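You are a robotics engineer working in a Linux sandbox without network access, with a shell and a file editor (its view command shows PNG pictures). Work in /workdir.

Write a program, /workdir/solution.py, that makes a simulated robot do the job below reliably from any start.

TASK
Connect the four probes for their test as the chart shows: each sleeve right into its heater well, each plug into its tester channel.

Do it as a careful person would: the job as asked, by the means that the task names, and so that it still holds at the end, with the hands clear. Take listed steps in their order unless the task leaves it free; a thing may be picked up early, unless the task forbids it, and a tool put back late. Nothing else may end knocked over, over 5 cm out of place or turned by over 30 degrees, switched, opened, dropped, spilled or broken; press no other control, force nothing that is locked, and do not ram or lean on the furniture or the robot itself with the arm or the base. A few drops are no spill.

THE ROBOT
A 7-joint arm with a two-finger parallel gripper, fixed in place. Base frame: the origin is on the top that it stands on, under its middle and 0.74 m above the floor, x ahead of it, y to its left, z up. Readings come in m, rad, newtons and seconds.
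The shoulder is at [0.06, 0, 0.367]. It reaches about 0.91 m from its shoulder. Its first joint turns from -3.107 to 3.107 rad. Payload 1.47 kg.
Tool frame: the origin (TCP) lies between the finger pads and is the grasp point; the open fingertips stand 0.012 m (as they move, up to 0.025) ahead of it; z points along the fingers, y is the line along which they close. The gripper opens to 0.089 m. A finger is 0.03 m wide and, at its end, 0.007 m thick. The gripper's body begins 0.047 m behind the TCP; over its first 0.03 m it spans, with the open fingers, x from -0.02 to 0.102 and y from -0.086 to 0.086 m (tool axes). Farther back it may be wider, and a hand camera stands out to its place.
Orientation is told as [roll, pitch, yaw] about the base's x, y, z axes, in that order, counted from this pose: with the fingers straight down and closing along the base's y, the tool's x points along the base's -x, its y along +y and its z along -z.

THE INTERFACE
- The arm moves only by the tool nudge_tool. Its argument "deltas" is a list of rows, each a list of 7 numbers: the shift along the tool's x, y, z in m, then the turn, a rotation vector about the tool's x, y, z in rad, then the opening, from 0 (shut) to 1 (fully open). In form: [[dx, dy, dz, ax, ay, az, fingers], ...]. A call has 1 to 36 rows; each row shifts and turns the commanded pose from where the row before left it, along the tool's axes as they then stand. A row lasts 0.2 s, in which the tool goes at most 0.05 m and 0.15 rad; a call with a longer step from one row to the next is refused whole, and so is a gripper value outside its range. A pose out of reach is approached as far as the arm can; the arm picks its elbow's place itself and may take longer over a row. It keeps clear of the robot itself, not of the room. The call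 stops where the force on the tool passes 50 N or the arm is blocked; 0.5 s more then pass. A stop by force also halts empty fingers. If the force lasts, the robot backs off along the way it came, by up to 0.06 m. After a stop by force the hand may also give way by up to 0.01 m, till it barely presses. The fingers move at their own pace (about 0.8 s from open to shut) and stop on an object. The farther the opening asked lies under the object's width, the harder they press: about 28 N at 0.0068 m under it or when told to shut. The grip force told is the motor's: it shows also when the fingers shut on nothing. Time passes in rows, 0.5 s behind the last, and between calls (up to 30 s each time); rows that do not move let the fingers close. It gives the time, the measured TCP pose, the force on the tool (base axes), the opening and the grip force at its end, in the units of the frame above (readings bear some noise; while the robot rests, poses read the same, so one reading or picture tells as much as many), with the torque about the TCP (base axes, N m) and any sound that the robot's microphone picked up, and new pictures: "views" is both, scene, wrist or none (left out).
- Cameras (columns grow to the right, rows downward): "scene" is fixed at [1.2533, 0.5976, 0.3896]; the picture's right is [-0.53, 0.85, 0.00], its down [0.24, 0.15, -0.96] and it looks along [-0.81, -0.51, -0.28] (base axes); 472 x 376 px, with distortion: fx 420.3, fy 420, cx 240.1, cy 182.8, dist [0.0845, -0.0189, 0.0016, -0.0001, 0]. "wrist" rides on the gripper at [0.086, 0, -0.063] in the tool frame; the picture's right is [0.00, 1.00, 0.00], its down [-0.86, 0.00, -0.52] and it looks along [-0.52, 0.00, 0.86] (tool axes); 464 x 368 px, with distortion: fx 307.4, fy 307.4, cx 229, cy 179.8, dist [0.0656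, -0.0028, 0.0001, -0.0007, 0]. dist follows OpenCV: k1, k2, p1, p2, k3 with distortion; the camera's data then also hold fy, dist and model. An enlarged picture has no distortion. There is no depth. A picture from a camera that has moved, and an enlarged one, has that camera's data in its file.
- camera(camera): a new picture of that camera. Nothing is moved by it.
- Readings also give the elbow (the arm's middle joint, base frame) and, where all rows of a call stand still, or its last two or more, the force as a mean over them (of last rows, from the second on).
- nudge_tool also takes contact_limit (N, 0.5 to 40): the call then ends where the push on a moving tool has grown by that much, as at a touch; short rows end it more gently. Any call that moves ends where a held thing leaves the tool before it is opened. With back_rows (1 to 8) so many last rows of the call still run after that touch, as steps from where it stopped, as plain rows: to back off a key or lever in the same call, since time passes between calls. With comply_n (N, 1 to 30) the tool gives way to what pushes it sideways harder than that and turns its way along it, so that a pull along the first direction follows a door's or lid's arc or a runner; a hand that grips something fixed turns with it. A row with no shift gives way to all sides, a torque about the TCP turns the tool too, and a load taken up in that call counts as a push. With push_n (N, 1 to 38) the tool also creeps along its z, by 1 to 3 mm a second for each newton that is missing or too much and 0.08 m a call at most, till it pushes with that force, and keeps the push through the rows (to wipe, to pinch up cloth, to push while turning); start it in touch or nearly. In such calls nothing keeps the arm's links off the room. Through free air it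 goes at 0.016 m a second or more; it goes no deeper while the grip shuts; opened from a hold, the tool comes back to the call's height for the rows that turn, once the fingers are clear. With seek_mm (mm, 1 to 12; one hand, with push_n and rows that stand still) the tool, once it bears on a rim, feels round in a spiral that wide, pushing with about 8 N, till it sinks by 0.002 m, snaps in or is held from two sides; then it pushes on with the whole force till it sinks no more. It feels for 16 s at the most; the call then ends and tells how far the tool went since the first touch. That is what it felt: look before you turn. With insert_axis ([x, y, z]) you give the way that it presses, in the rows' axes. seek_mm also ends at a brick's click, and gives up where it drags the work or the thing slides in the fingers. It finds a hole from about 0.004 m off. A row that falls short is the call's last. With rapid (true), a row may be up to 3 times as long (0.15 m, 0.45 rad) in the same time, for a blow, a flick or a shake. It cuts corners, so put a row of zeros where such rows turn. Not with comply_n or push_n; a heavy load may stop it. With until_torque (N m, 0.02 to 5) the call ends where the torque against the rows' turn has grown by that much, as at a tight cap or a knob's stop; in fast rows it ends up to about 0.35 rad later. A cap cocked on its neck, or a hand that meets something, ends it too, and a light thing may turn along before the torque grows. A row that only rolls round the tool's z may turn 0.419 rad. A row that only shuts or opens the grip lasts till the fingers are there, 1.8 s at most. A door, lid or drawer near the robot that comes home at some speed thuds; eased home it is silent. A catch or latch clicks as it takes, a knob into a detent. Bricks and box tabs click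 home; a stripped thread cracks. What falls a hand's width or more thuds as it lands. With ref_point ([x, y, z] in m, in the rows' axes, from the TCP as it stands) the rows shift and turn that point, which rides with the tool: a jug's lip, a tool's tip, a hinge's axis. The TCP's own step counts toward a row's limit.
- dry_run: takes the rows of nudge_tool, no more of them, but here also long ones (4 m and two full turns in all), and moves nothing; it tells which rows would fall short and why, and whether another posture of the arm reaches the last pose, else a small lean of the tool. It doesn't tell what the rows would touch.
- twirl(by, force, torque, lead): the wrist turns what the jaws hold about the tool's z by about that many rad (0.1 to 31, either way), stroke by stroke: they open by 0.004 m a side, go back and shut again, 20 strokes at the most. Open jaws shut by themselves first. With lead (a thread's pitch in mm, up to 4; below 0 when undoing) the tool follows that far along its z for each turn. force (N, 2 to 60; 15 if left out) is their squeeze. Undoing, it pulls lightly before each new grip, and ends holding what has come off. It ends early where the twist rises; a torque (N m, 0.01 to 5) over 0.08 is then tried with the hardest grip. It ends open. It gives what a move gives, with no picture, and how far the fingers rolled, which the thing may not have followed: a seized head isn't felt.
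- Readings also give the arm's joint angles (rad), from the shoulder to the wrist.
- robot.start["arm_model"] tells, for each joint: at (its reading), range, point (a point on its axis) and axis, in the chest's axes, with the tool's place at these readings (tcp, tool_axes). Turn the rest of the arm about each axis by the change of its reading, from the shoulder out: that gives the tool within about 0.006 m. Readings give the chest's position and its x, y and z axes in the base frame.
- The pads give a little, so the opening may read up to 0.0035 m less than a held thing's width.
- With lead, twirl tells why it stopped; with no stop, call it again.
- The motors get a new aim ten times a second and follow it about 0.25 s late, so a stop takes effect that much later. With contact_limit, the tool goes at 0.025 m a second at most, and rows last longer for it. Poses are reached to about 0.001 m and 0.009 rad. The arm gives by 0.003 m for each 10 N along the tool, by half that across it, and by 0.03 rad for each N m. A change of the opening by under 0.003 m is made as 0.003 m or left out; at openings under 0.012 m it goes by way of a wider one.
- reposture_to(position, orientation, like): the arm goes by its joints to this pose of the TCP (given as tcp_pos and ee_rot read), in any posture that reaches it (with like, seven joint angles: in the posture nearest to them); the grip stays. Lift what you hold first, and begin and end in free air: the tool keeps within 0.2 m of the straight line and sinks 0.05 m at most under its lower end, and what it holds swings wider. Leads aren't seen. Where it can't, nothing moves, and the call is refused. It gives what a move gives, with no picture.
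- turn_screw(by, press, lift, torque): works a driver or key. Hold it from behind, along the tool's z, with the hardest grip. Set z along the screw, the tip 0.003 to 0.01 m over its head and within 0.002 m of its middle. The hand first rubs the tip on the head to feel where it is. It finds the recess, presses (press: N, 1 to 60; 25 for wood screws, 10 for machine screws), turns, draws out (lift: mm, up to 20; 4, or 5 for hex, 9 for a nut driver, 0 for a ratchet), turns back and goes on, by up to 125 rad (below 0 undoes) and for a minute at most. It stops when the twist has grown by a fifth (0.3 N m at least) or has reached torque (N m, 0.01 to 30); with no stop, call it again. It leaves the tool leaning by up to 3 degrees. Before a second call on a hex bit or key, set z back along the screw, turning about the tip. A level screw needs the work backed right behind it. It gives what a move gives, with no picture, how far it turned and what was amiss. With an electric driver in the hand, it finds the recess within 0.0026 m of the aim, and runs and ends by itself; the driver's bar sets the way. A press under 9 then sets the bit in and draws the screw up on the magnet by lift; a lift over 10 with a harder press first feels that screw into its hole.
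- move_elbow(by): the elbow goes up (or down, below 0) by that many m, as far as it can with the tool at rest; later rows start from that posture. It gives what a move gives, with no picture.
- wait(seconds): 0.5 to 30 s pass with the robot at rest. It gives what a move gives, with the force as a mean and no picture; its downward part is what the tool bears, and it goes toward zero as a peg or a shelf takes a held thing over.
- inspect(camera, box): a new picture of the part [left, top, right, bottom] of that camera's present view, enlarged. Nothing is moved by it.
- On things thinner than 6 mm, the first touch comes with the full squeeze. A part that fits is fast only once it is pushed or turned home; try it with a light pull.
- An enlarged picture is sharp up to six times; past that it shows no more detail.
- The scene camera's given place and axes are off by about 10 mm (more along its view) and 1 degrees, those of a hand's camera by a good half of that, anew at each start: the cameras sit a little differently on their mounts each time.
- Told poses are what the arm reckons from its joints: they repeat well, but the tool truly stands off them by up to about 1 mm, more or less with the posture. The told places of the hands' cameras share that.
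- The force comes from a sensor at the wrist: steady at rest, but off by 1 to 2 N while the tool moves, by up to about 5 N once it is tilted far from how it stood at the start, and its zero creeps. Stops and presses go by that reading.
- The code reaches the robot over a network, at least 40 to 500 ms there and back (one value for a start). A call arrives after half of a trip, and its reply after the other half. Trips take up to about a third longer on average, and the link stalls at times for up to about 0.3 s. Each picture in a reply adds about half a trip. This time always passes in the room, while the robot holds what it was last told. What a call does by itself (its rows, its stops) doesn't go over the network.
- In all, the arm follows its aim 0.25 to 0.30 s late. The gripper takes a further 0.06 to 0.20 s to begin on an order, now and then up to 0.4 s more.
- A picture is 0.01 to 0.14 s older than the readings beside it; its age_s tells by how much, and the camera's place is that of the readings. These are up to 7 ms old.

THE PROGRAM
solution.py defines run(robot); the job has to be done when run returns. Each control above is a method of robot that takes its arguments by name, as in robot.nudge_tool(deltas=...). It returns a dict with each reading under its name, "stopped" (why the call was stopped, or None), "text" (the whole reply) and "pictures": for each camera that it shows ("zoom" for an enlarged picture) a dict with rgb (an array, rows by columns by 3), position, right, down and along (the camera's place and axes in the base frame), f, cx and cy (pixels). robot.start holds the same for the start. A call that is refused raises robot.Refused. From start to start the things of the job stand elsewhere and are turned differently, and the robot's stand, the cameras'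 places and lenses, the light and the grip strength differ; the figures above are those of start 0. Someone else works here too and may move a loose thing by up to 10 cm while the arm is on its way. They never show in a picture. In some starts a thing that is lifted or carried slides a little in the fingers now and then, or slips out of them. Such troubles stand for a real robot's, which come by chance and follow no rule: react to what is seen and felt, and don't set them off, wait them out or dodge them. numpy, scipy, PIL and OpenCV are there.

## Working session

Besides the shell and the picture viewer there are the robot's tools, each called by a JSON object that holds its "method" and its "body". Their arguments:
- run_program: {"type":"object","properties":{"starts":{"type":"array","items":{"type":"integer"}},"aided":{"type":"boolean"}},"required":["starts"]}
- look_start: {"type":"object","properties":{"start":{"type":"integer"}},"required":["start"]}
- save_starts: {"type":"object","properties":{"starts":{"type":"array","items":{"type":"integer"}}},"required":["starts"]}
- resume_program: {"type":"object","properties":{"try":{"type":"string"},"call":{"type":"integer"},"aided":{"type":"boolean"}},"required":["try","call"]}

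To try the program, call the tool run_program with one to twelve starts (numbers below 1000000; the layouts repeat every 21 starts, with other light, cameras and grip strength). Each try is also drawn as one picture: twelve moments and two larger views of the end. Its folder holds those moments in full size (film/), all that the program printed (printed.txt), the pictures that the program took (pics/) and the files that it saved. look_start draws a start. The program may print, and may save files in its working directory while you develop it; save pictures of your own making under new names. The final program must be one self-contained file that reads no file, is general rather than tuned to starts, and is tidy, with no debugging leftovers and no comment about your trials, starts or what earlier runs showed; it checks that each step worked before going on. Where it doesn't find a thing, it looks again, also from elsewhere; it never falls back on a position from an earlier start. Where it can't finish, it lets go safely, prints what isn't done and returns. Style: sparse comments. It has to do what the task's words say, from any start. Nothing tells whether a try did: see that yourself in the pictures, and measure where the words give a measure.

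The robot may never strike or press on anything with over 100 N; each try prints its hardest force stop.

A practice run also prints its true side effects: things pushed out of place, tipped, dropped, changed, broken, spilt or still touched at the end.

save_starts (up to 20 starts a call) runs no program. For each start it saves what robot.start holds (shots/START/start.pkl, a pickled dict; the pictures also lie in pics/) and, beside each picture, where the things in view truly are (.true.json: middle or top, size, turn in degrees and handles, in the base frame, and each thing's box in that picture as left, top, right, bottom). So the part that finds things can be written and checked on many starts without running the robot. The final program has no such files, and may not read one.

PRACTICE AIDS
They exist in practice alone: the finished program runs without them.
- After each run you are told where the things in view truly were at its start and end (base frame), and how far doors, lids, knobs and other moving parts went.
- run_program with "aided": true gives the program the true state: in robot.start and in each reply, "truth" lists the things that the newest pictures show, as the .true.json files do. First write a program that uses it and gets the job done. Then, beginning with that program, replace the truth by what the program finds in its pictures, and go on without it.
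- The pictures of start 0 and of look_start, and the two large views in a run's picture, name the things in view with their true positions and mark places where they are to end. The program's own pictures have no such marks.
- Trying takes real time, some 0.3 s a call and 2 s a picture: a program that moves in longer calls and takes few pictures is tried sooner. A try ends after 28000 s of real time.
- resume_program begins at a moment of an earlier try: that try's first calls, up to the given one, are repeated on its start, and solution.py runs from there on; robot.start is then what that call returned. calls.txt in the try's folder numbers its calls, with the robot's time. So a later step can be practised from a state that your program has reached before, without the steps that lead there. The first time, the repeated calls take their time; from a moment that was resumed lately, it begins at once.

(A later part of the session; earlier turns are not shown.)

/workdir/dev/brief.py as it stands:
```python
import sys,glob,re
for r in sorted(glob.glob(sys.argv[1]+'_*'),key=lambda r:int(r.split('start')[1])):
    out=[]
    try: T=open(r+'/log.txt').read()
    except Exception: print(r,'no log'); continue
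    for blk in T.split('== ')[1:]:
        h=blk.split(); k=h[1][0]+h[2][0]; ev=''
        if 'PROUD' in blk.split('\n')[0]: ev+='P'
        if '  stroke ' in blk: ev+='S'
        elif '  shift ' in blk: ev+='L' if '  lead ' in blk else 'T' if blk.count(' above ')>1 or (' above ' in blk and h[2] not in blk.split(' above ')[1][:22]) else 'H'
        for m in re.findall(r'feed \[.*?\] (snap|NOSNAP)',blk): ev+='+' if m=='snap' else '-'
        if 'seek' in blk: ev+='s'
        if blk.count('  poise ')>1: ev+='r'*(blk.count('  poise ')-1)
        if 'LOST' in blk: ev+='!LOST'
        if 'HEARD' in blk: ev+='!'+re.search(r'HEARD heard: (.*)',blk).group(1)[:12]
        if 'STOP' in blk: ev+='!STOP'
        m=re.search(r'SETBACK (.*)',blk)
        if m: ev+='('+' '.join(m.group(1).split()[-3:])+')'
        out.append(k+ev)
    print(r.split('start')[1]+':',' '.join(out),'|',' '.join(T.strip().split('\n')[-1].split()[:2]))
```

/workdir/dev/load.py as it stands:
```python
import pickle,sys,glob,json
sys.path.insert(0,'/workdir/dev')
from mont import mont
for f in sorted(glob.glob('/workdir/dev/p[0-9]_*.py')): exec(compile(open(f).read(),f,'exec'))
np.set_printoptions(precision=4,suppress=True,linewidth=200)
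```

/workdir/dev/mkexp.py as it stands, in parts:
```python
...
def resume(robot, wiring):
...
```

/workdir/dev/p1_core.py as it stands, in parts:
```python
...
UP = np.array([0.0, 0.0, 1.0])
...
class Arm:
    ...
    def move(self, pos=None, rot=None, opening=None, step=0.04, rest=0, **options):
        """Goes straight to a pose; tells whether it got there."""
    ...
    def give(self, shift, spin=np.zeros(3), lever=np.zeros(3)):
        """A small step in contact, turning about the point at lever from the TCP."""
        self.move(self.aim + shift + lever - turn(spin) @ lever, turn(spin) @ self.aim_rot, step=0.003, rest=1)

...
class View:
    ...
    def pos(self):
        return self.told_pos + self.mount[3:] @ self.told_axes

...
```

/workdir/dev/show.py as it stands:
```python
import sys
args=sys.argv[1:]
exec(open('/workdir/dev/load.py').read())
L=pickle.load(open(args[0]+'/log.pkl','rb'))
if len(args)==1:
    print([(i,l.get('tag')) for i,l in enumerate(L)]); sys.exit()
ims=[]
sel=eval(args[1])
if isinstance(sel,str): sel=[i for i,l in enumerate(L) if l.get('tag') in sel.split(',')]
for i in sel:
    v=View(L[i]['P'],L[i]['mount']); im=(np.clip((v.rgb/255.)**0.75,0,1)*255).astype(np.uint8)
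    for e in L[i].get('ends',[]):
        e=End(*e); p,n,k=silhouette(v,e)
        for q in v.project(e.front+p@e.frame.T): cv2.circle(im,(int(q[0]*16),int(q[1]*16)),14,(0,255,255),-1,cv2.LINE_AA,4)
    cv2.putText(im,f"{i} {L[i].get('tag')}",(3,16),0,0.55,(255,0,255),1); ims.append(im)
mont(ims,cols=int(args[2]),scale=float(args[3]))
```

```bash
cd /workdir; cat dev/p4_probes.py; cat dev/e1.py dev/mkexp.py dev/ed.py
```

```text
class End:
    """One end of a probe: the middle of its handle's front face, and axes whose x runs along the metal."""

    def __init__(self, colour, kind, front, frame):
        self.colour, self.kind, self.front, self.frame = colour, kind, front, frame
        self.match = self.score = 0.0

    @property
    def heading(self):
        return np.arctan2(self.frame[1, 0], self.frame[0, 0])

    @property
    def pitch(self):
        return np.arcsin(self.frame[2, 0])

    @property
    def middle(self):
        return self.at(-HANDLE_LENGTH / 2)

    @property
    def tip(self):
        return self.at(METAL_LENGTH[self.kind])

    def at(self, along):
        return self.front + np.multiply.outer(along, self.frame[:, 0])

    def nudged(self, change):
        """Shifted along its own axes by change[:3] and turned about its handle's middle by change[3:]."""
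        frame = self.frame @ turn(change[3:])
        front = self.middle + self.frame @ change[:3] + frame[:, 0] * HANDLE_LENGTH / 2
        return End(self.colour, self.kind, front, frame)

    def carried(self, before, after):
        """As it stands when what holds it has gone from one (position, axes) to another."""
        spin = after[1] @ before[1].T
        return End(self.colour, self.kind, after[0] + spin @ (self.front - before[0]), spin @ self.frame)


def probe_parts(kind):
    """Points that span the handle, its strain relief and the metal, each a convex body."""
    def rings(*sections):
        angles = np.linspace(0, 2 * np.pi, 24, endpoint=False)
        return np.array([[x, r * np.cos(a), r * np.sin(a)] for x, r in sections for a in angles])

    half = np.array([HANDLE_LENGTH / 2, HANDLE_HALF, HANDLE_HALF])
    corners = [(half - CHAMFER * (1 - face)) * sign for face in np.eye(3) for sign in itertools.product((-1, 1), repeat=3)]
    length, radius = METAL_LENGTH[kind], METAL_RADIUS[kind]
    return (np.array(corners) - [HANDLE_LENGTH / 2, 0, 0],
            rings((-HANDLE_LENGTH, 0.0039), (-HANDLE_LENGTH - RELIEF, 0.0027)),
            rings((0, radius), (length - 0.0007, radius), (length, radius - 0.0007)))


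PARTS = {kind: probe_parts(kind) for kind in KINDS}
LYING = (0.003, 0.003, 0, 0, 0, 0.12)
STOPS = 60


def silhouette(view, end):
    """Points on an end's outline in its own axes, their outward normals in the picture, and their parts."""
    hulls, points, normals, parts = [], [], [], []
    for part in PARTS[end.kind]:
        pixels = view.project(end.front + part @ end.frame.T).astype(np.float32)
        order = cv2.convexHull(pixels, returnPoints=False)[:, 0]
        hulls.append((part[np.r_[order, order[0]]], pixels[np.r_[order, order[0]]]))
    spacing = 0.001 * view.scale(end.front)
    for i, (corners, pixels) in enumerate(hulls):
        way = np.r_[0, np.cumsum(np.linalg.norm(np.diff(pixels, axis=0), axis=1))]
        stops = np.linspace(0, way[-1], max(8, int(way[-1] / spacing)), endpoint=False)
        both = np.array([np.interp(stops, way, column) for column in np.hstack([corners, pixels]).T]).T
        tangent = np.roll(both[:, 3:], -1, 0) - np.roll(both[:, 3:], 1, 0)
        cover = hulls[0 if i else 1][1]
        for point, (dx, dy) in zip(both, tangent):
            free = cv2.pointPolygonTest(cover, tuple(point[3:]), True) < -0.5 * spacing
            if free and (i != 1 or point[0] > 0.0005 - HANDLE_LENGTH - RELIEF) and view.inside(point[3:], 1):
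                points.append(point[:3])
                normals.append(unit(np.array([dy, -dx])))
                parts.append(i)
    return np.reshape(points, (-1, 3)), np.reshape(normals, (-1, 2)), np.array(parts)


def edge_profiles(view, end, reach, blur, held):
    """For each outline point: the edges along its normal, how a nudge moves it there, its weight, whether it is coloured."""
    points, normals, parts = silhouette(view, end)
    if held:
        free = (parts != 0) | (np.abs(normals[:, 0]) < 0.85)
        points, normals, parts = points[free], normals[free], parts[free]
    if len(points) == 0:
        return np.zeros((0, 2 * STOPS + 1)), np.zeros((0, 6)), np.zeros(0), np.zeros(0, bool)
    scale, pixels = view.scale(end.front), view.project(end.front + points @ end.frame.T)
    step = reach * scale / STOPS
    rgb = lookup(view.rgb, pixels[:, None] + np.arange(-STOPS, STOPS + 1)[:, None] * step * normals[:, None])
    width = max(0.6, 0.00014 * scale) / step
    edge = np.linalg.norm(ndimage.gaussian_filter1d(np.log(rgb + 14.0), width, axis=1, order=1), axis=2) * width
    edge /= ndimage.maximum_filter1d(edge, int(3 * width) * 2 + 1, axis=1) + 0.04
    tint = ndimage.gaussian_filter1d(np.clip(tints(rgb)[..., COLOURS.index(end.colour)], 0, 2), width, axis=1)
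    inner, outer = (ndimage.shift(tint, (0, side * int(2 * width + 1)), order=0, mode="nearest") for side in (1, -1))
    edge *= np.where(parts[:, None] < 2, np.clip(inner, 0, 1) * np.clip(0.35 + inner - outer, 0, 1),
                     np.clip(1.5 - inner, 0, 1))
    if blur:
        edge = ndimage.gaussian_filter1d(edge, blur * scale / step, axis=1) * np.hypot(1, blur * scale / step / width)
    moved = [end.nudged(change) for change in np.eye(6) * 1e-4]
    motion = np.array([((view.project(e.front + points @ e.frame.T) - pixels) * normals).sum(1) for e in moved]).T
    lengthwise = unit(view.project(end.tip) - view.project(end.front))
    return edge, motion / 1e-4 / step, 1 + 2 * np.abs(normals @ lengthwise), parts < 2


def fit_end(views, end, spread, held=False):
    """Fits an end to the edges in the views; spread is how far off it may be, in the terms of End.nudged."""
    random, spread, total = np.random.default_rng(0), np.array(spread, float), np.zeros(6)
    for share, reach, blur in ((1.0, 0.008, 0.0006), (0.4, 0.004, 0.0002), (0.15, 0.003, 0.0)):
        found = [edge_profiles(view, end, reach, blur, held) for view in views]
        edge, motion, weight, coloured = (np.concatenate(column) for column in zip(*found))
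        if coloured.sum() < 10:
            return end.nudged(np.zeros(6))

        def strength(changes):
            stops = np.clip(np.rint(changes @ motion.T).astype(int) + STOPS, 0, 2 * STOPS)
            return edge[np.arange(len(edge)), stops]

        mean, scatter = np.zeros(6), np.diag(spread * share) ** 2
        for _ in range(10):
            changes = random.multivariate_normal(mean, scatter, 500)
            cost = 0.012 * np.log1p(((total + changes) / (spread + 1e-9)) ** 2).sum(1)
            best = changes[np.argsort(cost - strength(changes) @ weight / weight.sum())[:40]]
            mean, scatter = best.mean(0), 1.5 * np.cov(best.T) + np.diag(spread * 0.01) ** 2
        end, total = end.nudged(mean), total + mean
    end.match, end.score = strength(mean)[coloured].mean(), strength(mean) @ weight / weight.sum()
    return end


def cover(view, colour, fronts, frames):
    """How well the patch of that colour agrees with a handle at each of the places."""
    inside = [[x, y, 0] for x in np.arange(-0.027, 0, 0.006) for y in (-0.004, 0.004)]
    inside += [[x, 0, 0] for x in (-0.033, -0.036, -0.039, -0.042)]
    outside = [[x, y, 0] for x in (-0.034, -0.02, -0.006) for y in (-0.013, 0.013)] + [[0.009, 0, 0.003]] * 3
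    points = fronts[:, None] + np.einsum("nij,kj->nki", frames, np.array(inside + outside))
    shown = view.sample(points, np.clip(tints(view.rgb, 1.2)[..., COLOURS.index(colour)] - 0.5, 0, 1))
    return shown[:, :len(inside)].mean(1) - 0.7 * shown[:, len(inside):].mean(1)


def kind_of(view, end):
    """A sleeve's metal goes on, whiter and brighter than the table, where a plug's pin has ended."""
    x, y = np.meshgrid(np.arange(0.018, 0.0301, 0.001), np.array([-9, -7, -2, -1, 0, 1, 2, 7, 9]) / 1000)
    rgb = view.sample(end.at(x) + y[..., None] * end.frame[:, 1])
    plain, shade = tints(rgb, 0.1).max(2) < 0.6, np.log(rgb + 10.0)
    core, flank = shade[plain & (np.abs(y) < 0.003)], shade[plain & (np.abs(y) > 0.003)]
    if min(len(core), len(flank)) < 5:
        return "plug"
    red, _, blue = np.median(core, 0) - np.median(flank, 0)
    gleam = np.percentile(core.mean(1), 85) - np.median(flank.mean(1))
    return "sleeve" if (blue - red) / 0.15 + min(gleam, 0.2) / 0.3 > 0.85 else "plug"


def end_at(view, colour, middle):
    """The end whose handle lies about there."""
    places = list(itertools.product(deg(np.arange(0, 360, 10)), np.arange(0.009, 0.0211, 0.003)))
    frames = np.array([turn(heading * UP) for heading, _ in places])
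    fronts = np.array([middle + level(heading) * ahead for heading, ahead in places])
    score = cover(view, colour, fronts, frames)
    opposite = frames[:, :, 0] @ frames[score.argmax(), :, 0] < 0
    ends = [fit_end([view], End(colour, "plug", fronts[i], frames[i]), LYING)
            for i in (score.argmax(), np.where(opposite, score, -9).argmax())]
    end = max(ends, key=lambda e: e.match + cover(view, colour, e.front[None], e.frame[None])[0])
    return end if kind_of(view, end) == "plug" else fit_end([view], End(colour, "sleeve", end.front, end.frame), LYING)


def held_end(view, expected):
    """How an end sits in the fingers. One picture tells little along its rays, so a shift along them is doubted."""
    guesses = [expected.nudged(np.array([0, 0, z, 0, tilt, 0])) for z in (0, -0.005) for tilt in deg(range(-24, 25, 4))]
    fits = [fit_end([view], guess, (0.001, 0.0004, 0.002, 0, 0.025, 0), True) for guess in guesses]
    end = max(fits, key=lambda e: e.score - 0.1 * abs(e.pitch - expected.pitch) - 5 * np.linalg.norm(e.middle - expected.middle))
    ray, change = unit(end.middle - view.pos), end.middle - expected.middle
    bound = np.linalg.norm(np.cross(change, ray)) + 0.0005
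    say("  raw", change @ expected.frame * 1000, np.degrees(end.pitch - expected.pitch).round(1), end.match.round(2), end.score.round(2)) #D
    end.front = end.front - ray * (change @ ray - np.clip(change @ ray, -bound, bound))
    return end


def hole_seen(view, home):
    """The middle of a hole as the picture shows it, looked for close to where it is expected."""
    radius = 0.0043 if home.kind == "sleeve" else 0.0023
    plane = np.array([home.frame[:, 1], UP])
    angles = np.linspace(0, 2 * np.pi, 24, endpoint=False)
    ring = np.stack([np.cos(angles), np.sin(angles)], 1) @ plane
    places = home.front + np.array(list(itertools.product(np.arange(-0.002, 0.0021, 0.0001), repeat=2))) @ plane
    grey = cv2.GaussianBlur(np.log(view.rgb.mean(2, dtype=np.float32) + 10), (0, 0), 1)
    inner, outer = (view.sample(places[:, None] + ring * (radius + side), grey) for side in (-0.0003, 0.0003))
    contrast = np.clip(outer - inner, -0.3, 0.3).mean(1)
    say("  hole", (places[contrast.argmax()] - home.front) * 1000, contrast.max().round(2)) #D
    return places[contrast.argmax()] if contrast.max() > 0.15 else home.front


def end_in_hole(view, home):
    """The end as it sticks in its hole, or None if it is not there."""
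    guesses = [home.nudged(np.array([-out, 0, 0, 0, 0, 0])) for out in np.arange(0, METAL_LENGTH[home.kind], 0.005)]
    score = cover(view, home.colour, np.array([e.front for e in guesses]), np.array([home.frame] * len(guesses)))
    if score.max() < 0.3:
        return None
    fits = [fit_end([view], guesses[i], (0.003, 0.001, 0.0003, 0, 0.02, 0.02)) for i in {0, score.argmax()}]
    end = max(fits, key=lambda e: e.match)
    tag("seat", end); say("  seat", home.colour, home.kind, (end.front - home.front) @ home.frame * 1000, round(end.match, 2), score.max().round(2)) #D
    return end if end.match > 0.35 and np.abs((end.front - home.front) @ home.frame[:, 1:]).max() < 0.004 else None


class Sight:
    """The loose ends that a picture shows, and by colour the points of the table that probes cover."""

    def __init__(self, view, bench, solids):
        self.view, self.ends, self.spots, self.leads = view, [], {}, {}
        ground = view.on_plane(np.dstack(np.meshgrid(range(view.width), range(view.height))), HANDLE_HALF * UP)
        local, scale = bench.local(ground), view.scale(ground)
        shown = (np.abs(local[..., 0]) < BENCH_HALF) & (local[..., 1] > -0.17) & (local[..., 1] < BENCH_DEPTH)
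        shown = (shown & (scale > 0)).astype(np.uint8)
        for corners in solids:
            if (view.scale(corners) > 0).all():
                cv2.fillConvexPoly(shown, cv2.convexHull(view.project(corners).astype(np.int32)), 0)
        masks = (tints(view.rgb) > 1) & (shown[..., None] > 0)
        size = int(0.003 * np.median(scale)) * 2 + 3
        disc = cv2.getStructuringElement(cv2.MORPH_ELLIPSE, (size, size))
        for colour, mask in zip(COLOURS, np.moveaxis(masks, -1, 0)):
            bridged = cv2.morphologyEx(mask.astype(np.uint8), cv2.MORPH_CLOSE, disc) & (
                cv2.dilate((masks.any(2) & ~mask).astype(np.uint8), np.ones((5, 5))) | mask)
            half = cv2.distanceTransform(bridged, cv2.DIST_L2, 5) / np.abs(scale)
            self.spots[colour] = thinned(ground[mask])
            self.leads[colour] = thinned(ground[mask & (ndimage.maximum_filter(half, 2 * size) < 0.004)])
            labels, count = ndimage.label(half > 0.0045)
            for patch in (labels == i + 1 for i in range(count)):
                points = ground[patch]
                if 1e-5 < (scale[patch] ** -2).sum() < 7e-4 and np.ptp(points, axis=0).max() < 0.06:
                    self.ends.append(end_at(view, colour, points.mean(0)))
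        self.ends = sorted((end for end in self.ends if end.match > 0.33
                            and view.inside(view.project(end.at(np.array([-0.036, 0.028]))), 1).all()),
                           key=lambda end: -end.match)

    def bodies_beside(self, end):
        """Points along the axes of the other ends."""
        others = [other for other in self.ends if np.linalg.norm(other.middle - end.middle) > 0.008]
        return np.reshape([e.at(np.linspace(-HANDLE_LENGTH, METAL_LENGTH[e.kind], 20)) for e in others], (-1, 3))


def thinned(points):
    return points[np.unique(np.rint(points[:, :2] / 0.0015), axis=0, return_index=True)[1]]
def run(robot):
    j = resume(robot, [0,1,2,3,2,0,3,1]); a = j.arm; a.opening = FULL_GAP; JOB.append(j)
    pos, rot = np.array([0.264, 0.197, 0.16]), attitude(deg(-7))
    q = a.chain.solve(pos, rot); print(a.joints, q, a.spin_to(pos, rot, q))
    spin = a.spin_to(pos, rot, q); p0, r0 = a.aim, a.aim_rot
    for f in np.linspace(0, 1, 11)[1:]:
        ok = a.move(p0 + f * (pos - p0), turn([0, 0, spin * f]) @ r0, opening=0.016, step=0.048)
        print(round(f, 1), ok, a.joints, a.reply["elbow"], a.stopped)
        if a.stopped: break
    robot.camera(camera="scene")
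"""mkexp.py run_folder pic_index exp_file : builds solution.py with the state of that moment embedded"""
import sys
args=sys.argv[1:]
exec(open('/workdir/dev/load.py').read())
L=pickle.load(open(args[0]+'/log.pkl','rb')); l=L[int(args[1])]
start=pickle.load(open('/workdir/shots/%s/start.pkl'%args[0].split('start')[1].strip('/'),'rb'))
src=''.join(open(f).read() for f in sorted(glob.glob('/workdir/dev/p[0-9]_*.py')))+open('/workdir/dev/dbg2.py').read()
def lit(x):
    if isinstance(x,np.ndarray): return 'np.array(%r)'%x.tolist()
    if isinstance(x,(tuple,list)): return '['+','.join(lit(v) for v in x)+']'
    if isinstance(x,dict): return '{'+','.join('%r:%s'%(k,lit(v)) for k,v in x.items())+'}'
    if isinstance(x,np.generic): return repr(x.item())
    return repr(x)
w={k:v for k,v in start['pictures']['wrist'].items() if k!='rgb'}
st={k:v for k,v in start.items() if k not in('pictures','truth')}
src+='\nSTART=%s\nWRIST=%s\nBOXES=%s\nMOUNT=%s\nENDS=%s\nPR=%s\n'%(lit(st),lit(w),lit(L[0]['boxes']),lit(l['mount']),lit(l.get('ends',[])),lit((l['p'],l['R'])))
src+='''
def resume(robot, wiring):
    class R: pass
    r=R(); r.__dict__.update({k:getattr(robot,k) for k in ("nudge_tool","camera","inspect","reposture_to","wait","Refused")})
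    r.start=dict(START,pictures=dict(wrist=dict(WRIST,rgb=np.zeros((368,464,3),np.uint8))))
    j=Job(r); a=j.arm; a.read(robot.wait(seconds=0.5)); a.aim,a.aim_rot,a.opening=a.pos,a.rot,0
    j.eye.mount[:]=MOUNT; j.boxes={k:Box(*v) for k,v in BOXES.items()}
    j.bench=Box((j.boxes["sleeve"].middle+j.boxes["plug"].middle)/2,j.boxes["sleeve"].heading)
    j.wiring=dict(zip([(c,k) for k in KINDS for c in COLOURS],wiring))
    return j
'''
src+=open(args[2]).read()
open('/workdir/solution.py','w').write(src)
C,B,H,P,J=['dev/'+f for f in ('p1_core.py','p2_boxes.py','p3_chart.py','p4_probes.py','p5_job.py')]
def sub(f,a,b):
    s=open(f).read(); assert s.count(a)==1,(f,a,s.count(a)); open(f,'w').write(s.replace(a,b))
def between(f,a,b,new):
    s=open(f).read(); i=s.index(a); k=s.index(b,i); open(f,'w').write(s[:i]+new+s[k:])
```

```bash
cd /workdir; python3 dev/brief.py runs/022; for s in 0 9 12 33 4 5; do echo "--- $s"; grep -n -E "stroke|STOP" runs/022_start$s/log.txt | cut -c1-220; done
```

```text
0: gsH ypS!STOP ypS!STOP ypS!STOP ypH gpH gs+ gp+ rsH rs+ rpH rp+ ys+ bs+ bp+ yp+ | END 845.7
1: gsS gs+ gp+ ysL ys+ ypH yp+ rs+ rp+ bsL bs+ bp+ | END 773.3
4: rpH gsH gs+ gpH gp+ rs+ rpS rp(can be gripped) ysL ypS ypS ypS ypS ypS ypT ypL rpH ys(close on it) rp+ bsH bs+ bp+ ysH ysH ysH ysT ysL ysH ysS ys+r yp+r | END 1561.7
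5: rpS rpS rpS rpS rpL rpH gs+ gp+ rsH rs-+s ys+ yp+ bs+ bp+ rp+ | END 876.2
9: ysH gpH rs+ rpS!STOP rpS rp+ gs+ gp+ ys+ yp+ bs+ bp+ | END 701.0
11: rsS rsH rs+ rp+ ys+ yp+ gsH(lead is caught) gsH gs+ gp+ bs+ bp+ | END 786.8
12: gpS!STOP gpS!STOP gpS!STOP rsS rsH gpH rs+ rp+ gsL gs+ gpH gp+ ys+ yp+ bsL bs+ bp+ | END 923.9
13: rpH gpH rs+ rpH rp+ bs+ bp-+sr gsL gsH gs+ gp+ ys+ yp+ | END 821.8
15: rsL rs+ rpH rpH rpL rp(where it was) rpL gsH gs+ gp+ ysH ys+ yp+ bsL bs+ bp+ rpH(lead is caught) rpH!LOST(of the fingers) ypP- rp+ | END 1062.5
16: rsH rs+ rpH rp+ gs+ gp+ ys+ ypH yp+ bs+ bp+ | END 824.0
32: rsS rsH rs+ rp+ ys+ yp+ gsH(lead is caught) gs+ gp+ bs+r bp+ | END 797.9
33: gpS!STOP gpS!STOP gpS!STOP rsS rsH gpH rs+ rp+ gsL gs+ gp+ ys+ yp+ bsL bs+ bp+ | END 1029.2
--- 0
15:  stroke [0.0 -12.0 6.5] [-0.0 1.0 -0.0] touch [-0.373  0.396 -0.338]
16:  STOP 88 stopped in row 3: the force on the tool passed its limit at 50 N (the readings are from after the stop); the commanded pose is now the measured one
17:  stroked [-0.5 6.1 -0.5] [0.3 0.4 1.4] stopped in row 3: the force on the tool passed its limit at 50 N (the readings are from after the stop); the commanded pose is now the measured one
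21:  stroke [0.0 -12.0 6.5] [-0.0 1.0 -0.0] touch [ 0.31  -0.487 -0.238]
22:  STOP 105 stopped in row 14: the force on the tool passed its limit at 50 N (the readings are from after the stop); the commanded pose is now the measured one
23:  stroked [-1.0 49.8 -2.1] [0.2 0.1 0.7] stopped in row 14: the force on the tool passed its limit at 50 N (the readings are from after the stop); the commanded pose is now the measured one
27:  STOP 121 stopped in row 12: the force on the tool passed its limit at 50 N (the readings are from after the stop); the commanded pose is now the measured one
28:  stroke [0.0 -12.0 6.5] [-0.0 1.0 -0.0] touch [-0.097 -0.438 -0.238]
29:  STOP 122 stopped in row 10: the force on the tool passed its limit at 50 N (the readings are from after the stop); the commanded pose is now the measured one
30:  stroked [0.0 32.1 -1.5] [0.3 0.1 0.5] stopped in row 10: the force on the tool passed its limit at 50 N (the readings are from after the stop); the commanded pose is now the measured one
--- 9
35:  stroke [-0.0 -8.0 6.5] [-0.0 -1.0 -0.0] touch [-0.3 -0.2 -1.0]
36:  STOP 147 stopped in row 7: the force on the tool passed its limit at 50 N (the readings are from after the stop); the commanded pose is now the measured one
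37:  stroked [-0.9 -22.3 -0.9] [ 0.2 -0.3  0.6] stopped in row 7: the force on the tool passed its limit at 50 N (the readings are from after the stop); the commanded pose is now the measured one
41:  stroke [2.6 -1.5 6.5] [ 0.865 -0.503 -0.   ] touch [1.1 0.2 -1.2]
42:  stroked [51.8 -29.7 -7.7] [ 0.3 -0.3  0.1] None
--- 12
7:  stroke [-0.0 -7.0 6.5] [0.0 1.0 -0.0] touch [ 0.353 -0.449 -0.638]
8:  STOP 74 stopped in row 7: the force on the tool passed its limit at 50 N (the readings are from after the stop); the commanded pose is now the measured one
9:  stroked [1.0 17.5 -0.8] [-0.1  0.6  0.1] stopped in row 7: the force on the tool passed its limit at 50 N (the readings are from after the stop); the commanded pose is now the measured one
13:  stroke [-0.0 -12.0 6.5] [0.0 1.0 -0.0] touch [-0.561  0.146 -0.838]
14:  STOP 91 stopped in row 6: the force on the tool passed its limit at 50 N (the readings are from after the stop); the commanded pose is now the measured one
15:  stroked [0.1 16.8 -1.0] [0.1 0.9 0.5] stopped in row 6: the force on the tool passed its limit at 50 N (the readings are from after the stop); the commanded pose is now the measured one
19:  stroke [-0.0 -12.0 6.5] [0.0 1.0 -0.0] touch [1.3 -0.0 -0.7]
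20:  STOP 108 stopped in row 8: the force on the tool passed its limit at 50 N (the readings are from after the stop); the commanded pose is now the measured one
21:  stroked [-0.3 24.2 -1.3] [-0.1  0.5  0.5] stopped in row 8: the force on the tool passed its limit at 50 N (the readings are from after the stop); the commanded pose is now the measured one
25:  stroke [-0.0 -12.0 6.5] [0.0 1.0 -0.0] touch [ 0.559  0.168 -0.738]
26:  stroked [1.3 58.1 -2.0] [-0.4 -1.9 5.4] None
--- 33
7:  stroke [0.0 -7.0 6.5] [-0.0 1.0 -0.0] touch [ 0.299  0.79  -0.238]
8:  STOP 62 stopped in row 11: the force on the tool passed its limit at 50 N (the readings are from after the stop); the commanded pose is now the measured one
9:  stroked [0.2 34.7 -1.5] [-0.5  0.2  0.3] stopped in row 11: the force on the tool passed its limit at 50 N (the readings are from after the stop); the commanded pose is now the measured one
13:  stroke [0.0 -12.0 6.5] [-0.0 1.0 -0.0] touch [ 0.328 -0.138 -0.038]
14:  STOP 79 stopped in row 4: the force on the tool passed its limit at 50 N (the readings are from after the stop); the commanded pose is now the measured one
15:  stroked [1.5 7.0 -0.0] [-0.1  0.5  0.7] stopped in row 4: the force on the tool passed its limit at 50 N (the readings are from after the stop); the commanded pose is now the measured one
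19:  stroke [0.0 -12.0 6.5] [-0.0 1.0 -0.0] touch [ 0.205  0.202 -0.038]
20:  STOP 96 stopped in row 6: the force on the tool passed its limit at 50 N (the readings are from after the stop); the commanded pose is now the measured one
21:  stroked [0.3 14.6 -0.2] [-0.6  0.3  0.7] stopped in row 6: the force on the tool passed its limit at 50 N (the readings are from after the stop); the commanded pose is now the measured one
25:  stroke [0.0 -12.0 6.5] [-0.0 1.0 -0.0] touch [ 0.21   0.41  -0.038]
26:  stroked [-0.8 61.0 -1.3] [-1.8 -1.0 4.2] None
--- 4
68:  stroke [0.0 27.0 -6.5] [-0.0 -1.0 -0.0] touch [1.1 -0.0 2.7]
69:  stroked [0.9 -58.0 2.3] [0.0 2.3 4.5] None
85:  stroke [6.9 4.0 6.5] [ 0.866  0.5   -0.   ] touch [0.7 -0.3 6.9]
86:  stroked [50.1 28.2 -9.9] [-3.5 -3.8 4.8] None
90:  stroke [6.9 4.0 6.5] [ 0.866  0.5   -0.   ] touch [-0.0 -0.3 6.1]
91:  stroked [48.7 26.3 -9.8] [-5.4 -5.4 6.0] None
95:  stroke [6.9 4.0 6.5] [ 0.866  0.5   -0.   ] touch [1.2 -0.4 6.1]
96:  stroked [50.5 28.3 -11.2] [-2.9 -3.6 3.9] None
100:  stroke [6.9 4.0 6.5] [ 0.866  0.5   -0.   ] touch [0.0 0.4 7.2]
101:  stroked [50.9 29.6 -10.7] [-0.8 -0.8 -0.7] None
105: [68]  stroke [6.9 4.0 6.5] [ 0.866  0.5   -0.   ] touch [1.0 0.1 6.2]
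106:  stroked [50.5 28.2 -11.4] [-3.8 -4.0 3.6] None
242:  stroke [23.4 -13.5 -6.5] [-0.866  0.5   -0.   ] touch [-0.2 -0.9 -0.3]
243:  stroked [-48.8 29.2 -0.4] [2.4 -2.7 5.1] None
--- 5
7:  stroke [-6.1 10.3 6.5] [-0.508  0.862 -0.   ] touch [0.3 -0.2 -1.4]
8:  stroked [-28.1 49.7 -11.8] [1.1 -3.9 8.7] None
12:  stroke [-6.1 10.3 6.5] [-0.508  0.862 -0.   ] touch [-1.4 0.6 -1.6]
13:  stroked [-30.8 50.9 -11.7] [0.3 -1.4 5.5] None
17:  stroke [-4.1 6.9 6.5] [-0.508  0.862 -0.   ] touch [-0.464  0.21  -0.652]
18:  stroked [-29.2 49.0 -11.9] [1.0 -4.0 8.5] None
22:  stroke [-4.1 6.9 6.5] [-0.508  0.862 -0.   ] touch [ 0.571  0.36  -0.852]
23:  stroked [-27.4 49.7 -11.6] [1.8 -3.5 6.0] None
```

```bash
cd /workdir; ls runs/022_start12 runs/022_start12/film; sed -n 64,78p runs/022_start12/calls.txt | cut -c1-250; head -30 runs/022_start12/log.txt | cut -c1-250; python3 dev/show.py runs/022_start12 "[19,20,21,22,23,24,25,26]" 4 0.8
```

```text
runs/022_start12:
calls.txt
film
film.png
log.pkl
log.txt
pics
printed.txt
solution.py
trace.txt

runs/022_start12/film:
00_0s.png
01_35s.png
02_69s.png
03_105s.png
04_152s.png
05_219s.png
06_309s.png
07_424s.png
08_586s.png
09_690s.png
10_808s.png
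11_924s.png
64 73.2 s nudge_tool
65 74.3 s nudge_tool
66 74.4 s camera
67 79.1 s nudge_tool
68 80.2 s nudge_tool
69 80.2 s inspect
70 82.2 s nudge_tool
71 83.5 s nudge_tool
72 85.9 s nudge_tool
73 89.1 s nudge_tool
74 91.0 s nudge_tool
75 92.2 s nudge_tool
76 93.9 s nudge_tool
77 95.7 s nudge_tool
78 98.1 s nudge_tool
rms 0.13 10 [ 0.004 -0.     0.004 -0.001  0.004  0.005] [(array([0.618, 0.157, 0.045]), -1.5738), (array([0.399, 0.156, 0.045]), -1.5755)]
chart [0, 1, 2, 3, 2, 0, 3, 1]
chart [0, 1, 2, 3, 2, 0, 3, 1]
 [18] [19]loose bp(257,270,180) rp(158,49,178) rs(606,33,-3) gp(377,26,-169) gs(820,100,7) yp(258,170,-174) ys(703,223,5) bs(706,276,-2)
== 74s green plug 0  call 66
 [20]  above ('green', 'plug') plug [377.5 182.2] -168 0.81 None False
  stroke [-0.0 -7.0 6.5] [0.0 1.0 -0.0] touch [ 0.353 -0.449 -0.638]
  STOP 74 stopped in row 7: the force on the tool passed its limit at 50 N (the readings are from after the stop); the commanded pose is now the measured one
  stroked [1.0 17.5 -0.8] [-0.1  0.6  0.1] stopped in row 7: the force on the tool passed its limit at 50 N (the readings are from after the stop); the commanded pose is now the measured one
 [21] [22]loose rp(158,48,180) gp(376,35,-174) bp(257,270,180) rs(606,32,-5) gs(820,100,7) yp(258,169,-174) ys(703,223,4) bs(706,276,-2)
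== 105s green plug 0  call 83
 [23]  above ('green', 'plug') plug [377.0 192.2] -173 0.81 None False
  stroke [-0.0 -12.0 6.5] [0.0 1.0 -0.0] touch [-0.561  0.146 -0.838]
  STOP 91 stopped in row 6: the force on the tool passed its limit at 50 N (the readings are from after the stop); the commanded pose is now the measured one
  stroked [0.1 16.8 -1.0] [0.1 0.9 0.5] stopped in row 6: the force on the tool passed its limit at 50 N (the readings are from after the stop); the commanded pose is now the measured one
 [24] [25]loose rp(160,48,-177) rs(606,32,-6) bp(256,270,180) gs(821,100,7) gp(374,43,-176) yp(258,170,-174) bs(706,276,-1) ys(703,223,5)
== 136s green plug 1  call 100
 [26]  above ('green', 'plug') plug [376.6 198.6] -175 0.81 None False
  stroke [-0.0 -12.0 6.5] [0.0 1.0 -0.0] touch [1.3 -0.0 -0.7]
  STOP 108 stopped in row 8: the force on the tool passed its limit at 50 N (the readings are from after the stop); the commanded pose is now the measured one
  stroked [-0.3 24.2 -1.3] [-0.1  0.5  0.5] stopped in row 8: the force on the tool passed its limit at 50 N (the readings are from after the stop); the commanded pose is now the measured one
 [27] [28]loose bp(257,270,-180) gp(374,53,-179) rp(161,47,-174) rs(605,32,-9) gs(820,100,7) bs(706,278,3) yp(258,169,-173) ys(703,225,9)
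== 167s red sleeve 0  call 117
 [29]  above ('red', 'sleeve') sleeve [606.6 188.5] -6 0.82 None False
  stroke [-0.0 -12.0 6.5] [0.0 1.0 -0.0] touch [ 0.559  0.168 -0.738]
  stroked [1.3 58.1 -2.0] [-0.4 -1.9 5.4] None
 [30] [31]loose bp(257,270,-180) rp(161,47,-174) gp(375,50,-173) gs(820,100,7) rs(608,71,1) yp(258,170,-173) bs(706,278,3) ys(703,225,9)
== 199s red sleeve 0  call 134
 [32]  above ('red', 'sleeve') sleeve [609.9 227.3] 3 0.85 (0.0317, 0.027, 0.02, 0.0, 0.0) False
  landing [0.609 0.286 0.   ] [3.5 0.0] room 0.03647787355043995 behind 0.02
```

View /tmp/m.png

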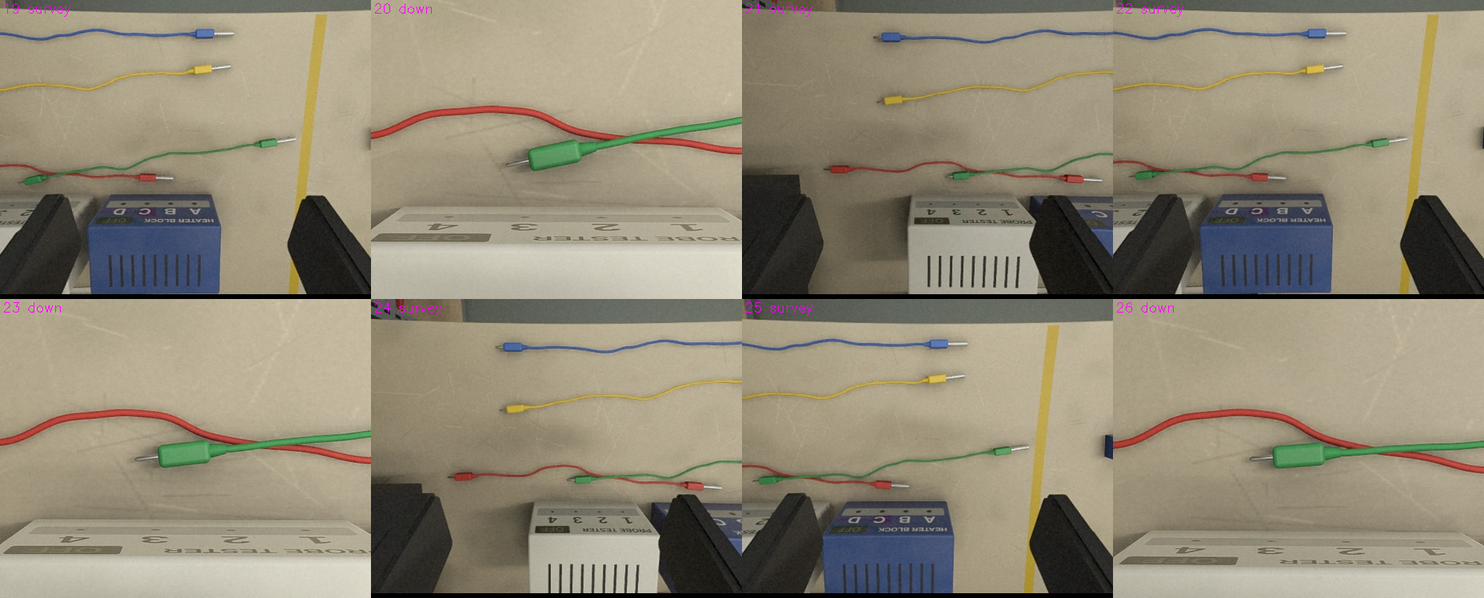

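```bash
cd /workdir; cat > dev/e3.py <<'EOF'
def run(robot):
    j = resume(robot, [0,1,2,3,2,0,3,1]); a = j.arm; JOB.append(j)
    p0 = a.pos.copy(); way = np.array([0, 1.0, 0])
    print("start", a.pos * 1000, a.wrench[0], a.gap)
    for i in range(30):
        f = a.wrench[0][2]
        a.give(0.002 * way + np.clip(0.0002 * (f - 3.0), -0.001, 0.001) * UP)
        print(i, (a.pos - p0) * 1000, a.wrench[0], a.wrench[1], a.stopped and a.stopped[:70])
        if i % 6 == 0: robot.inspect(camera="wrist", box=[130, 200, 330, 360])
    a.move(a.aim + 0.03 * UP)
    robot.inspect(camera="wrist", box=[130, 200, 330, 360])
EOF
python3 dev/mkexp.py runs/022_start12 20 dev/e3.py
```

```text
(no output)
```

{"method": "resume_program", "body": {"try": "022_start12", "call": 73}}

```text
start 12: the program ran to its end; ended at 124 s after 38 calls; force stops 0; side effects: none; picture: runs/023_start12/film.png
truly, at the start (base frame, m): red probe lead middle [0.386, 0.198, 0.003]; red probe sleeve middle [0.612, 0.188, 0.007], turned 9.0 degrees; red jack plug middle [0.17, 0.205, 0.007], turned 145.0 degrees; blue probe lead middle [0.485, 0.429, 0.003]; blue probe sleeve middle [0.711, 0.432, 0.007], turned 1.0 degrees; blue jack plug middle [0.268, 0.427, 0.007], turned -174.0 degrees; green probe lead middle [0.603, 0.22, 0.003]; green probe sleeve middle [0.827, 0.255, 0.007], turned 22.0 degrees; green jack plug middle [0.389, 0.184, 0.007], turned -168.0 degrees; yellow probe lead middle [0.484, 0.353, 0.003]; yellow probe sleeve middle [0.709, 0.379, 0.007], turned 0.0 degrees; yellow jack plug middle [0.269, 0.327, 0.007], turned -168.0 degrees; test chart middle [0.463, -0.123, 0.173], turned -179.0 degrees
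truly, at the end (base frame, m): red probe lead middle [0.387, 0.232, 0.003]; red probe sleeve middle [0.604, 0.188, 0.007], turned 5.0 degrees; red jack plug middle [0.177, 0.206, 0.007], turned 122.0 degrees; blue probe lead middle [0.485, 0.429, 0.003]; blue probe sleeve middle [0.711, 0.432, 0.007], turned 1.0 degrees; blue jack plug middle [0.268, 0.427, 0.007], turned -174.0 degrees; green probe lead middle [0.603, 0.235, 0.003]; green probe sleeve middle [0.827, 0.255, 0.007], turned 2.0 degrees; green jack plug middle [0.387, 0.238, 0.007], turned -177.0 degrees; yellow probe lead middle [0.484, 0.353, 0.003]; yellow probe sleeve middle [0.709, 0.379, 0.007], turned 0.0 degrees; yellow jack plug middle [0.269, 0.327, 0.007], turned -168.0 degrees; test chart middle [0.463, -0.123, 0.173], turned -179.0 degrees
start [392.5 179.6  37.8] [-0.3  0.6  0.8] 0.0
0 [ 0.   2.1 -0.1] [ 0.5 -0.4  2.3] [-0.09 -0.01  0.  ] None
1 [-0.2  3.6  0.1] [0.  0.4 0.8] [-0.05  0.01  0.  ] None
2 [-0.1  5.9 -0.1] [-0.1 -1.   2.7] [-0.06 -0.02 -0.01] None
3 [-0.1  8.  -0.3] [-0.4 -1.1  3.1] [-0.03  0.01 -0.01] None
4 [ 0.4 10.5 -0.3] [ 0.1 -0.8  3. ] [-0.08  0.   -0.01] None
5 [ 0.7 12.   0. ] [-0.6 -1.1  3.2] [-0.08  0.01  0.  ] None
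6 [ 0.9 14.6 -0.2] [ 0.9 -0.1  2.3] [-0.08 -0.01 -0.01] None
7 [ 0.3 15.3 -0.2] [ 0.2 -1.3  3.9] [-0.11  0.01 -0.01] None
8 [-0.2 17.1 -0.3] [ 0.3 -1.2  3.4] [-0.1  -0.02  0.  ] None
9 [-0.3 19.1  0. ] [ 0.  -1.5  3.8] [-0.08 -0.01 -0.01] None
10 [-0.1 20.6 -0.2] [ 0.1 -1.6  4.2] [-0.08 -0.01 -0.01] None
11 [-0.2 23.7 -0.5] [-0.1  0.6  0.6] [-0.08  0.02  0.  ] None
12 [-0.1 26.2 -0.6] [ 0.1 -0.9  2.6] [-0.07  0.01 -0.01] None
13 [ 0.4 27.4 -0.6] [-0.4 -1.2  3.2] [-0.09  0.   -0.01] None
14 [ 0.4 30.2 -0.5] [ 0.  -0.9  2.9] [-0.12  0.   -0.01] None
15 [ 0.6 32.  -0.6] [ 0.3 -0.9  2.9] [-0.12  0.01 -0.02] None
16 [ 0.6 33.8 -0.5] [ 0.1 -0.8  3.1] [-0.15  0.   -0.02] None
17 [ 0.6 35.6 -0.4] [ 0.1 -1.1  3. ] [-0.12  0.01 -0.01] None
18 [ 0.6 37.1 -0.4] [ 0.2 -0.8  3.1] [-0.13  0.03 -0.01] None
19 [ 0.7 39.3 -0.5] [-0.1 -1.1  2.9] [-0.1   0.01 -0.01] None
20 [ 0.7 41.4 -0.6] [-0.1 -1.2  2.6] [-0.06 -0.01  0.  ] None
21 [ 0.9 43.7 -0.5] [ 0.  -0.8  2.5] [-0.1  -0.02 -0.01] None
22 [ 1.  46.1 -0.5] [ 0.2 -0.9  3. ] [-0.09  0.   -0.01] None
23 [ 0.7 48.1 -0.4] [ 0.4 -1.   3. ] [-0.08  0.03 -0.02] None
24 [ 0.3 50.4 -0.4] [ 0.  -1.2  3.3] [-0.1   0.02 -0.01] None
25 [ 0.2 52.2 -0.5] [ 0.1 -1.   3.2] [-0.1  -0.03 -0.01] None
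26 [ 0.5 53.4 -0.6] [-0.1 -1.1  3.4] [-0.12 -0.01 -0.02] None
27 [-0.1 55.9 -0.3] [ 0.1 -1.1  3.2] [-0.08 -0.02  0.  ] None
28 [ 0.6 58.3 -0.5] [-0.3 -0.9  3.3] [-0.14 -0.01 -0.01] None
29 [ 0.4 60.6 -0.3] [-0.1 -1.1  3.1] [-0.12 -0.03 -0.01] None
```

```bash
cd /workdir; cat > dev/e3.py <<'EOF'
def run(robot):
    j = resume(robot, [0,1,2,3,2,0,3,1]); a = j.arm; JOB.append(j)
    p0 = a.pos.copy(); way = np.array([0, 1.0, 0])
    print("start", a.pos * 1000, a.wrench[0], a.gap)
    for i in range(6):
        a.move(a.aim + 0.016 * way, push_n=4, step=0.004)
        print(i, (a.pos - p0) * 1000, a.wrench[0], a.wrench[1], a.stopped and a.stopped[:70])
        if a.stopped: print(a.reply["text"])
        robot.inspect(camera="wrist", box=[130, 200, 330, 360])
    a.move(a.aim + 0.03 * UP)
    robot.inspect(camera="wrist", box=[130, 200, 330, 360])
EOF
python3 dev/mkexp.py runs/022_start12 20 dev/e3.py
```

```text
(no output)
```

{"method": "resume_program", "body": {"try": "022_start12", "call": 73}}

```text
start 12: the program ran to its end; ended at 102 s after 15 calls; force stops 0; side effects: none; picture: runs/024_start12/film.png
truly, at the start (base frame, m): red probe lead middle [0.386, 0.198, 0.003]; red probe sleeve middle [0.612, 0.188, 0.007], turned 9.0 degrees; red jack plug middle [0.17, 0.205, 0.007], turned 145.0 degrees; blue probe lead middle [0.485, 0.429, 0.003]; blue probe sleeve middle [0.711, 0.432, 0.007], turned 1.0 degrees; blue jack plug middle [0.268, 0.427, 0.007], turned -174.0 degrees; green probe lead middle [0.603, 0.22, 0.003]; green probe sleeve middle [0.827, 0.255, 0.007], turned 22.0 degrees; green jack plug middle [0.389, 0.184, 0.007], turned -168.0 degrees; yellow probe lead middle [0.484, 0.353, 0.003]; yellow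 probe sleeve middle [0.709, 0.379, 0.007], turned 0.0 degrees; yellow jack plug middle [0.269, 0.327, 0.007], turned -168.0 degrees; test chart middle [0.463, -0.123, 0.173], turned -179.0 degrees
truly, at the end (base frame, m): red probe lead middle [0.388, 0.22, 0.003]; red probe sleeve middle [0.609, 0.187, 0.007], turned 3.0 degrees; blue probe lead middle [0.485, 0.429, 0.003]; blue probe sleeve middle [0.711, 0.432, 0.007], turned 1.0 degrees; blue jack plug middle [0.268, 0.427, 0.007], turned -174.0 degrees; green probe lead middle [0.603, 0.227, 0.003]; green probe sleeve middle [0.827, 0.255, 0.007], turned -17.0 degrees; green jack plug middle [0.387, 0.224, 0.007], turned 177.0 degrees; yellow probe lead middle [0.484, 0.353, 0.003]; yellow probe sleeve middle [0.709, 0.379, 0.007], turned 0.0 degrees; yellow jack plug middle [0.269, 0.327, 0.007], turned -168.0 degrees; test chart middle [0.463, -0.123, 0.173], turned -179.0 degrees
start [392.5 179.6  37.8] [-0.3  0.6  0.8] 0.0
0 [ 1.  15.9 -0.4] [-0.1 -2.   5.2] [-0.1  -0.02 -0.01] None
1 [ 0.1 31.9 -0.6] [-0.1 -1.8  3.8] [-0.07 -0.02  0.01] None
2 [-0.1 47.7 -1.4] [ 0.1 -1.1  3.5] [-0.16 -0.01  0.  ] None
3 [ 0.1 64.6 -0.9] [-0.2 -1.4  6.5] [-0.19  0.02 -0.02] None
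4 [ 0.3 80.3 -4.5] [-0.1  0.3  0.1] [-0.07 -0.01  0.  ] None
5 [  0.3  95.4 -12.8] [0.1 0.1 0. ] [-0.03  0.02  0.  ] None
```

```bash
cd /workdir; cat > dev/e3.py <<'EOF'
def run(robot):
    j = resume(robot, [0,1,2,3,2,0,3,1]); a = j.arm; JOB.append(j)
    p0 = a.pos.copy(); way = np.array([0, 1.0, 0])
    print("start", a.pos * 1000, a.wrench[0], a.gap)
    for i in range(3):
        a.move(np.r_[p0[0], p0[1] + 0.06, a.aim[2]], push_n=4, step=0.004)
        print(i, (a.pos - p0) * 1000, a.wrench[0], a.wrench[1], a.stopped and a.stopped[:70])
        robot.inspect(camera="wrist", box=[130, 200, 330, 360])
        if not a.stopped: break
        print(a.reply["text"])
    a.move(a.aim + 0.03 * UP)
    robot.inspect(camera="wrist", box=[130, 200, 330, 360])
EOF
python3 dev/mkexp.py runs/022_start12 20 dev/e3.py
```

```text
(no output)
```

{"method": "resume_program", "body": {"try": "022_start12", "call": 73}}

```text
start 12: the program ran to its end; ended at 96 s after 7 calls; force stops 1, the hardest at 50 N; side effects: none; picture: runs/025_start12/film.png
truly, at the start (base frame, m): red probe lead middle [0.386, 0.198, 0.003]; red probe sleeve middle [0.612, 0.188, 0.007], turned 9.0 degrees; red jack plug middle [0.17, 0.205, 0.007], turned 145.0 degrees; blue probe lead middle [0.485, 0.429, 0.003]; blue probe sleeve middle [0.711, 0.432, 0.007], turned 1.0 degrees; blue jack plug middle [0.268, 0.427, 0.007], turned -174.0 degrees; green probe lead middle [0.603, 0.22, 0.003]; green probe sleeve middle [0.827, 0.255, 0.007], turned 22.0 degrees; green jack plug middle [0.389, 0.184, 0.007], turned -168.0 degrees; yellow probe lead middle [0.484, 0.353, 0.003]; yellow probe sleeve middle [0.709, 0.379, 0.007], turned 0.0 degrees; yellow jack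 plug middle [0.269, 0.327, 0.007], turned -168.0 degrees; test chart middle [0.463, -0.123, 0.173], turned -179.0 degrees
truly, at the end (base frame, m): red probe lead middle [0.388, 0.213, 0.003]; red probe sleeve middle [0.611, 0.187, 0.007], turned 6.0 degrees; red jack plug middle [0.173, 0.205, 0.007], turned 168.0 degrees; blue probe lead middle [0.485, 0.429, 0.003]; blue probe sleeve middle [0.711, 0.432, 0.007], turned 1.0 degrees; blue jack plug middle [0.268, 0.427, 0.007], turned -174.0 degrees; green probe lead middle [0.603, 0.225, 0.003]; green probe sleeve middle [0.827, 0.255, 0.007], turned 9.0 degrees; green jack plug middle [0.387, 0.213, 0.007], turned -178.0 degrees; yellow probe lead middle [0.484, 0.353, 0.003]; yellow probe sleeve middle [0.709, 0.379, 0.007], turned 0.0 degrees; yellow jack plug middle [0.269, 0.327, 0.007], turned -168.0 degrees; test chart middle [0.463, -0.123, 0.173], turned -179.0 degrees
start [392.5 179.6  37.8] [-0.3  0.6  0.8] 0.0
0 [ 0.2 33.7 -1.3] [0.3 0.3 1. ] [-0.04 -0.02  0.01] stopped in row 10: the force on the tool passed its limit at 50 N (the
time: 92.8
tcp_pos: [0.3927, 0.2133, 0.0365]
ee_rot: [0.0, -0.07, -1.576]
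contact_force: [0.3, 0.3, 1.0]
torque: [-0.04, -0.02, 0.01]
finger_gap: 0.0
grip_force: 22.9
joint angles: [0.515, 0.475, 0.038, 2.447, -0.295, 0.269, -0.73]
elbow: [0.2159, 0.0909, 0.604]
joints allow a turn about the tool's z of: [4.887, -2.967]
chest position: [-0.0002, -0.0001, 0.3669]
chest axes: [[1.0, 0.0, 0.0], [0.0, 1.0, 0.0], [0.0, 0.0, 1.0]]
stops so far: 1, the hardest at 50 N
stopped in row 10: the force on the tool passed its limit at 50 N (the readings are from after the stop); the commanded pose is now the measured one
1 [-0.6 60.  -3.2] [0.2 0.7 0.4] [-0.09  0.02  0.  ] None
```

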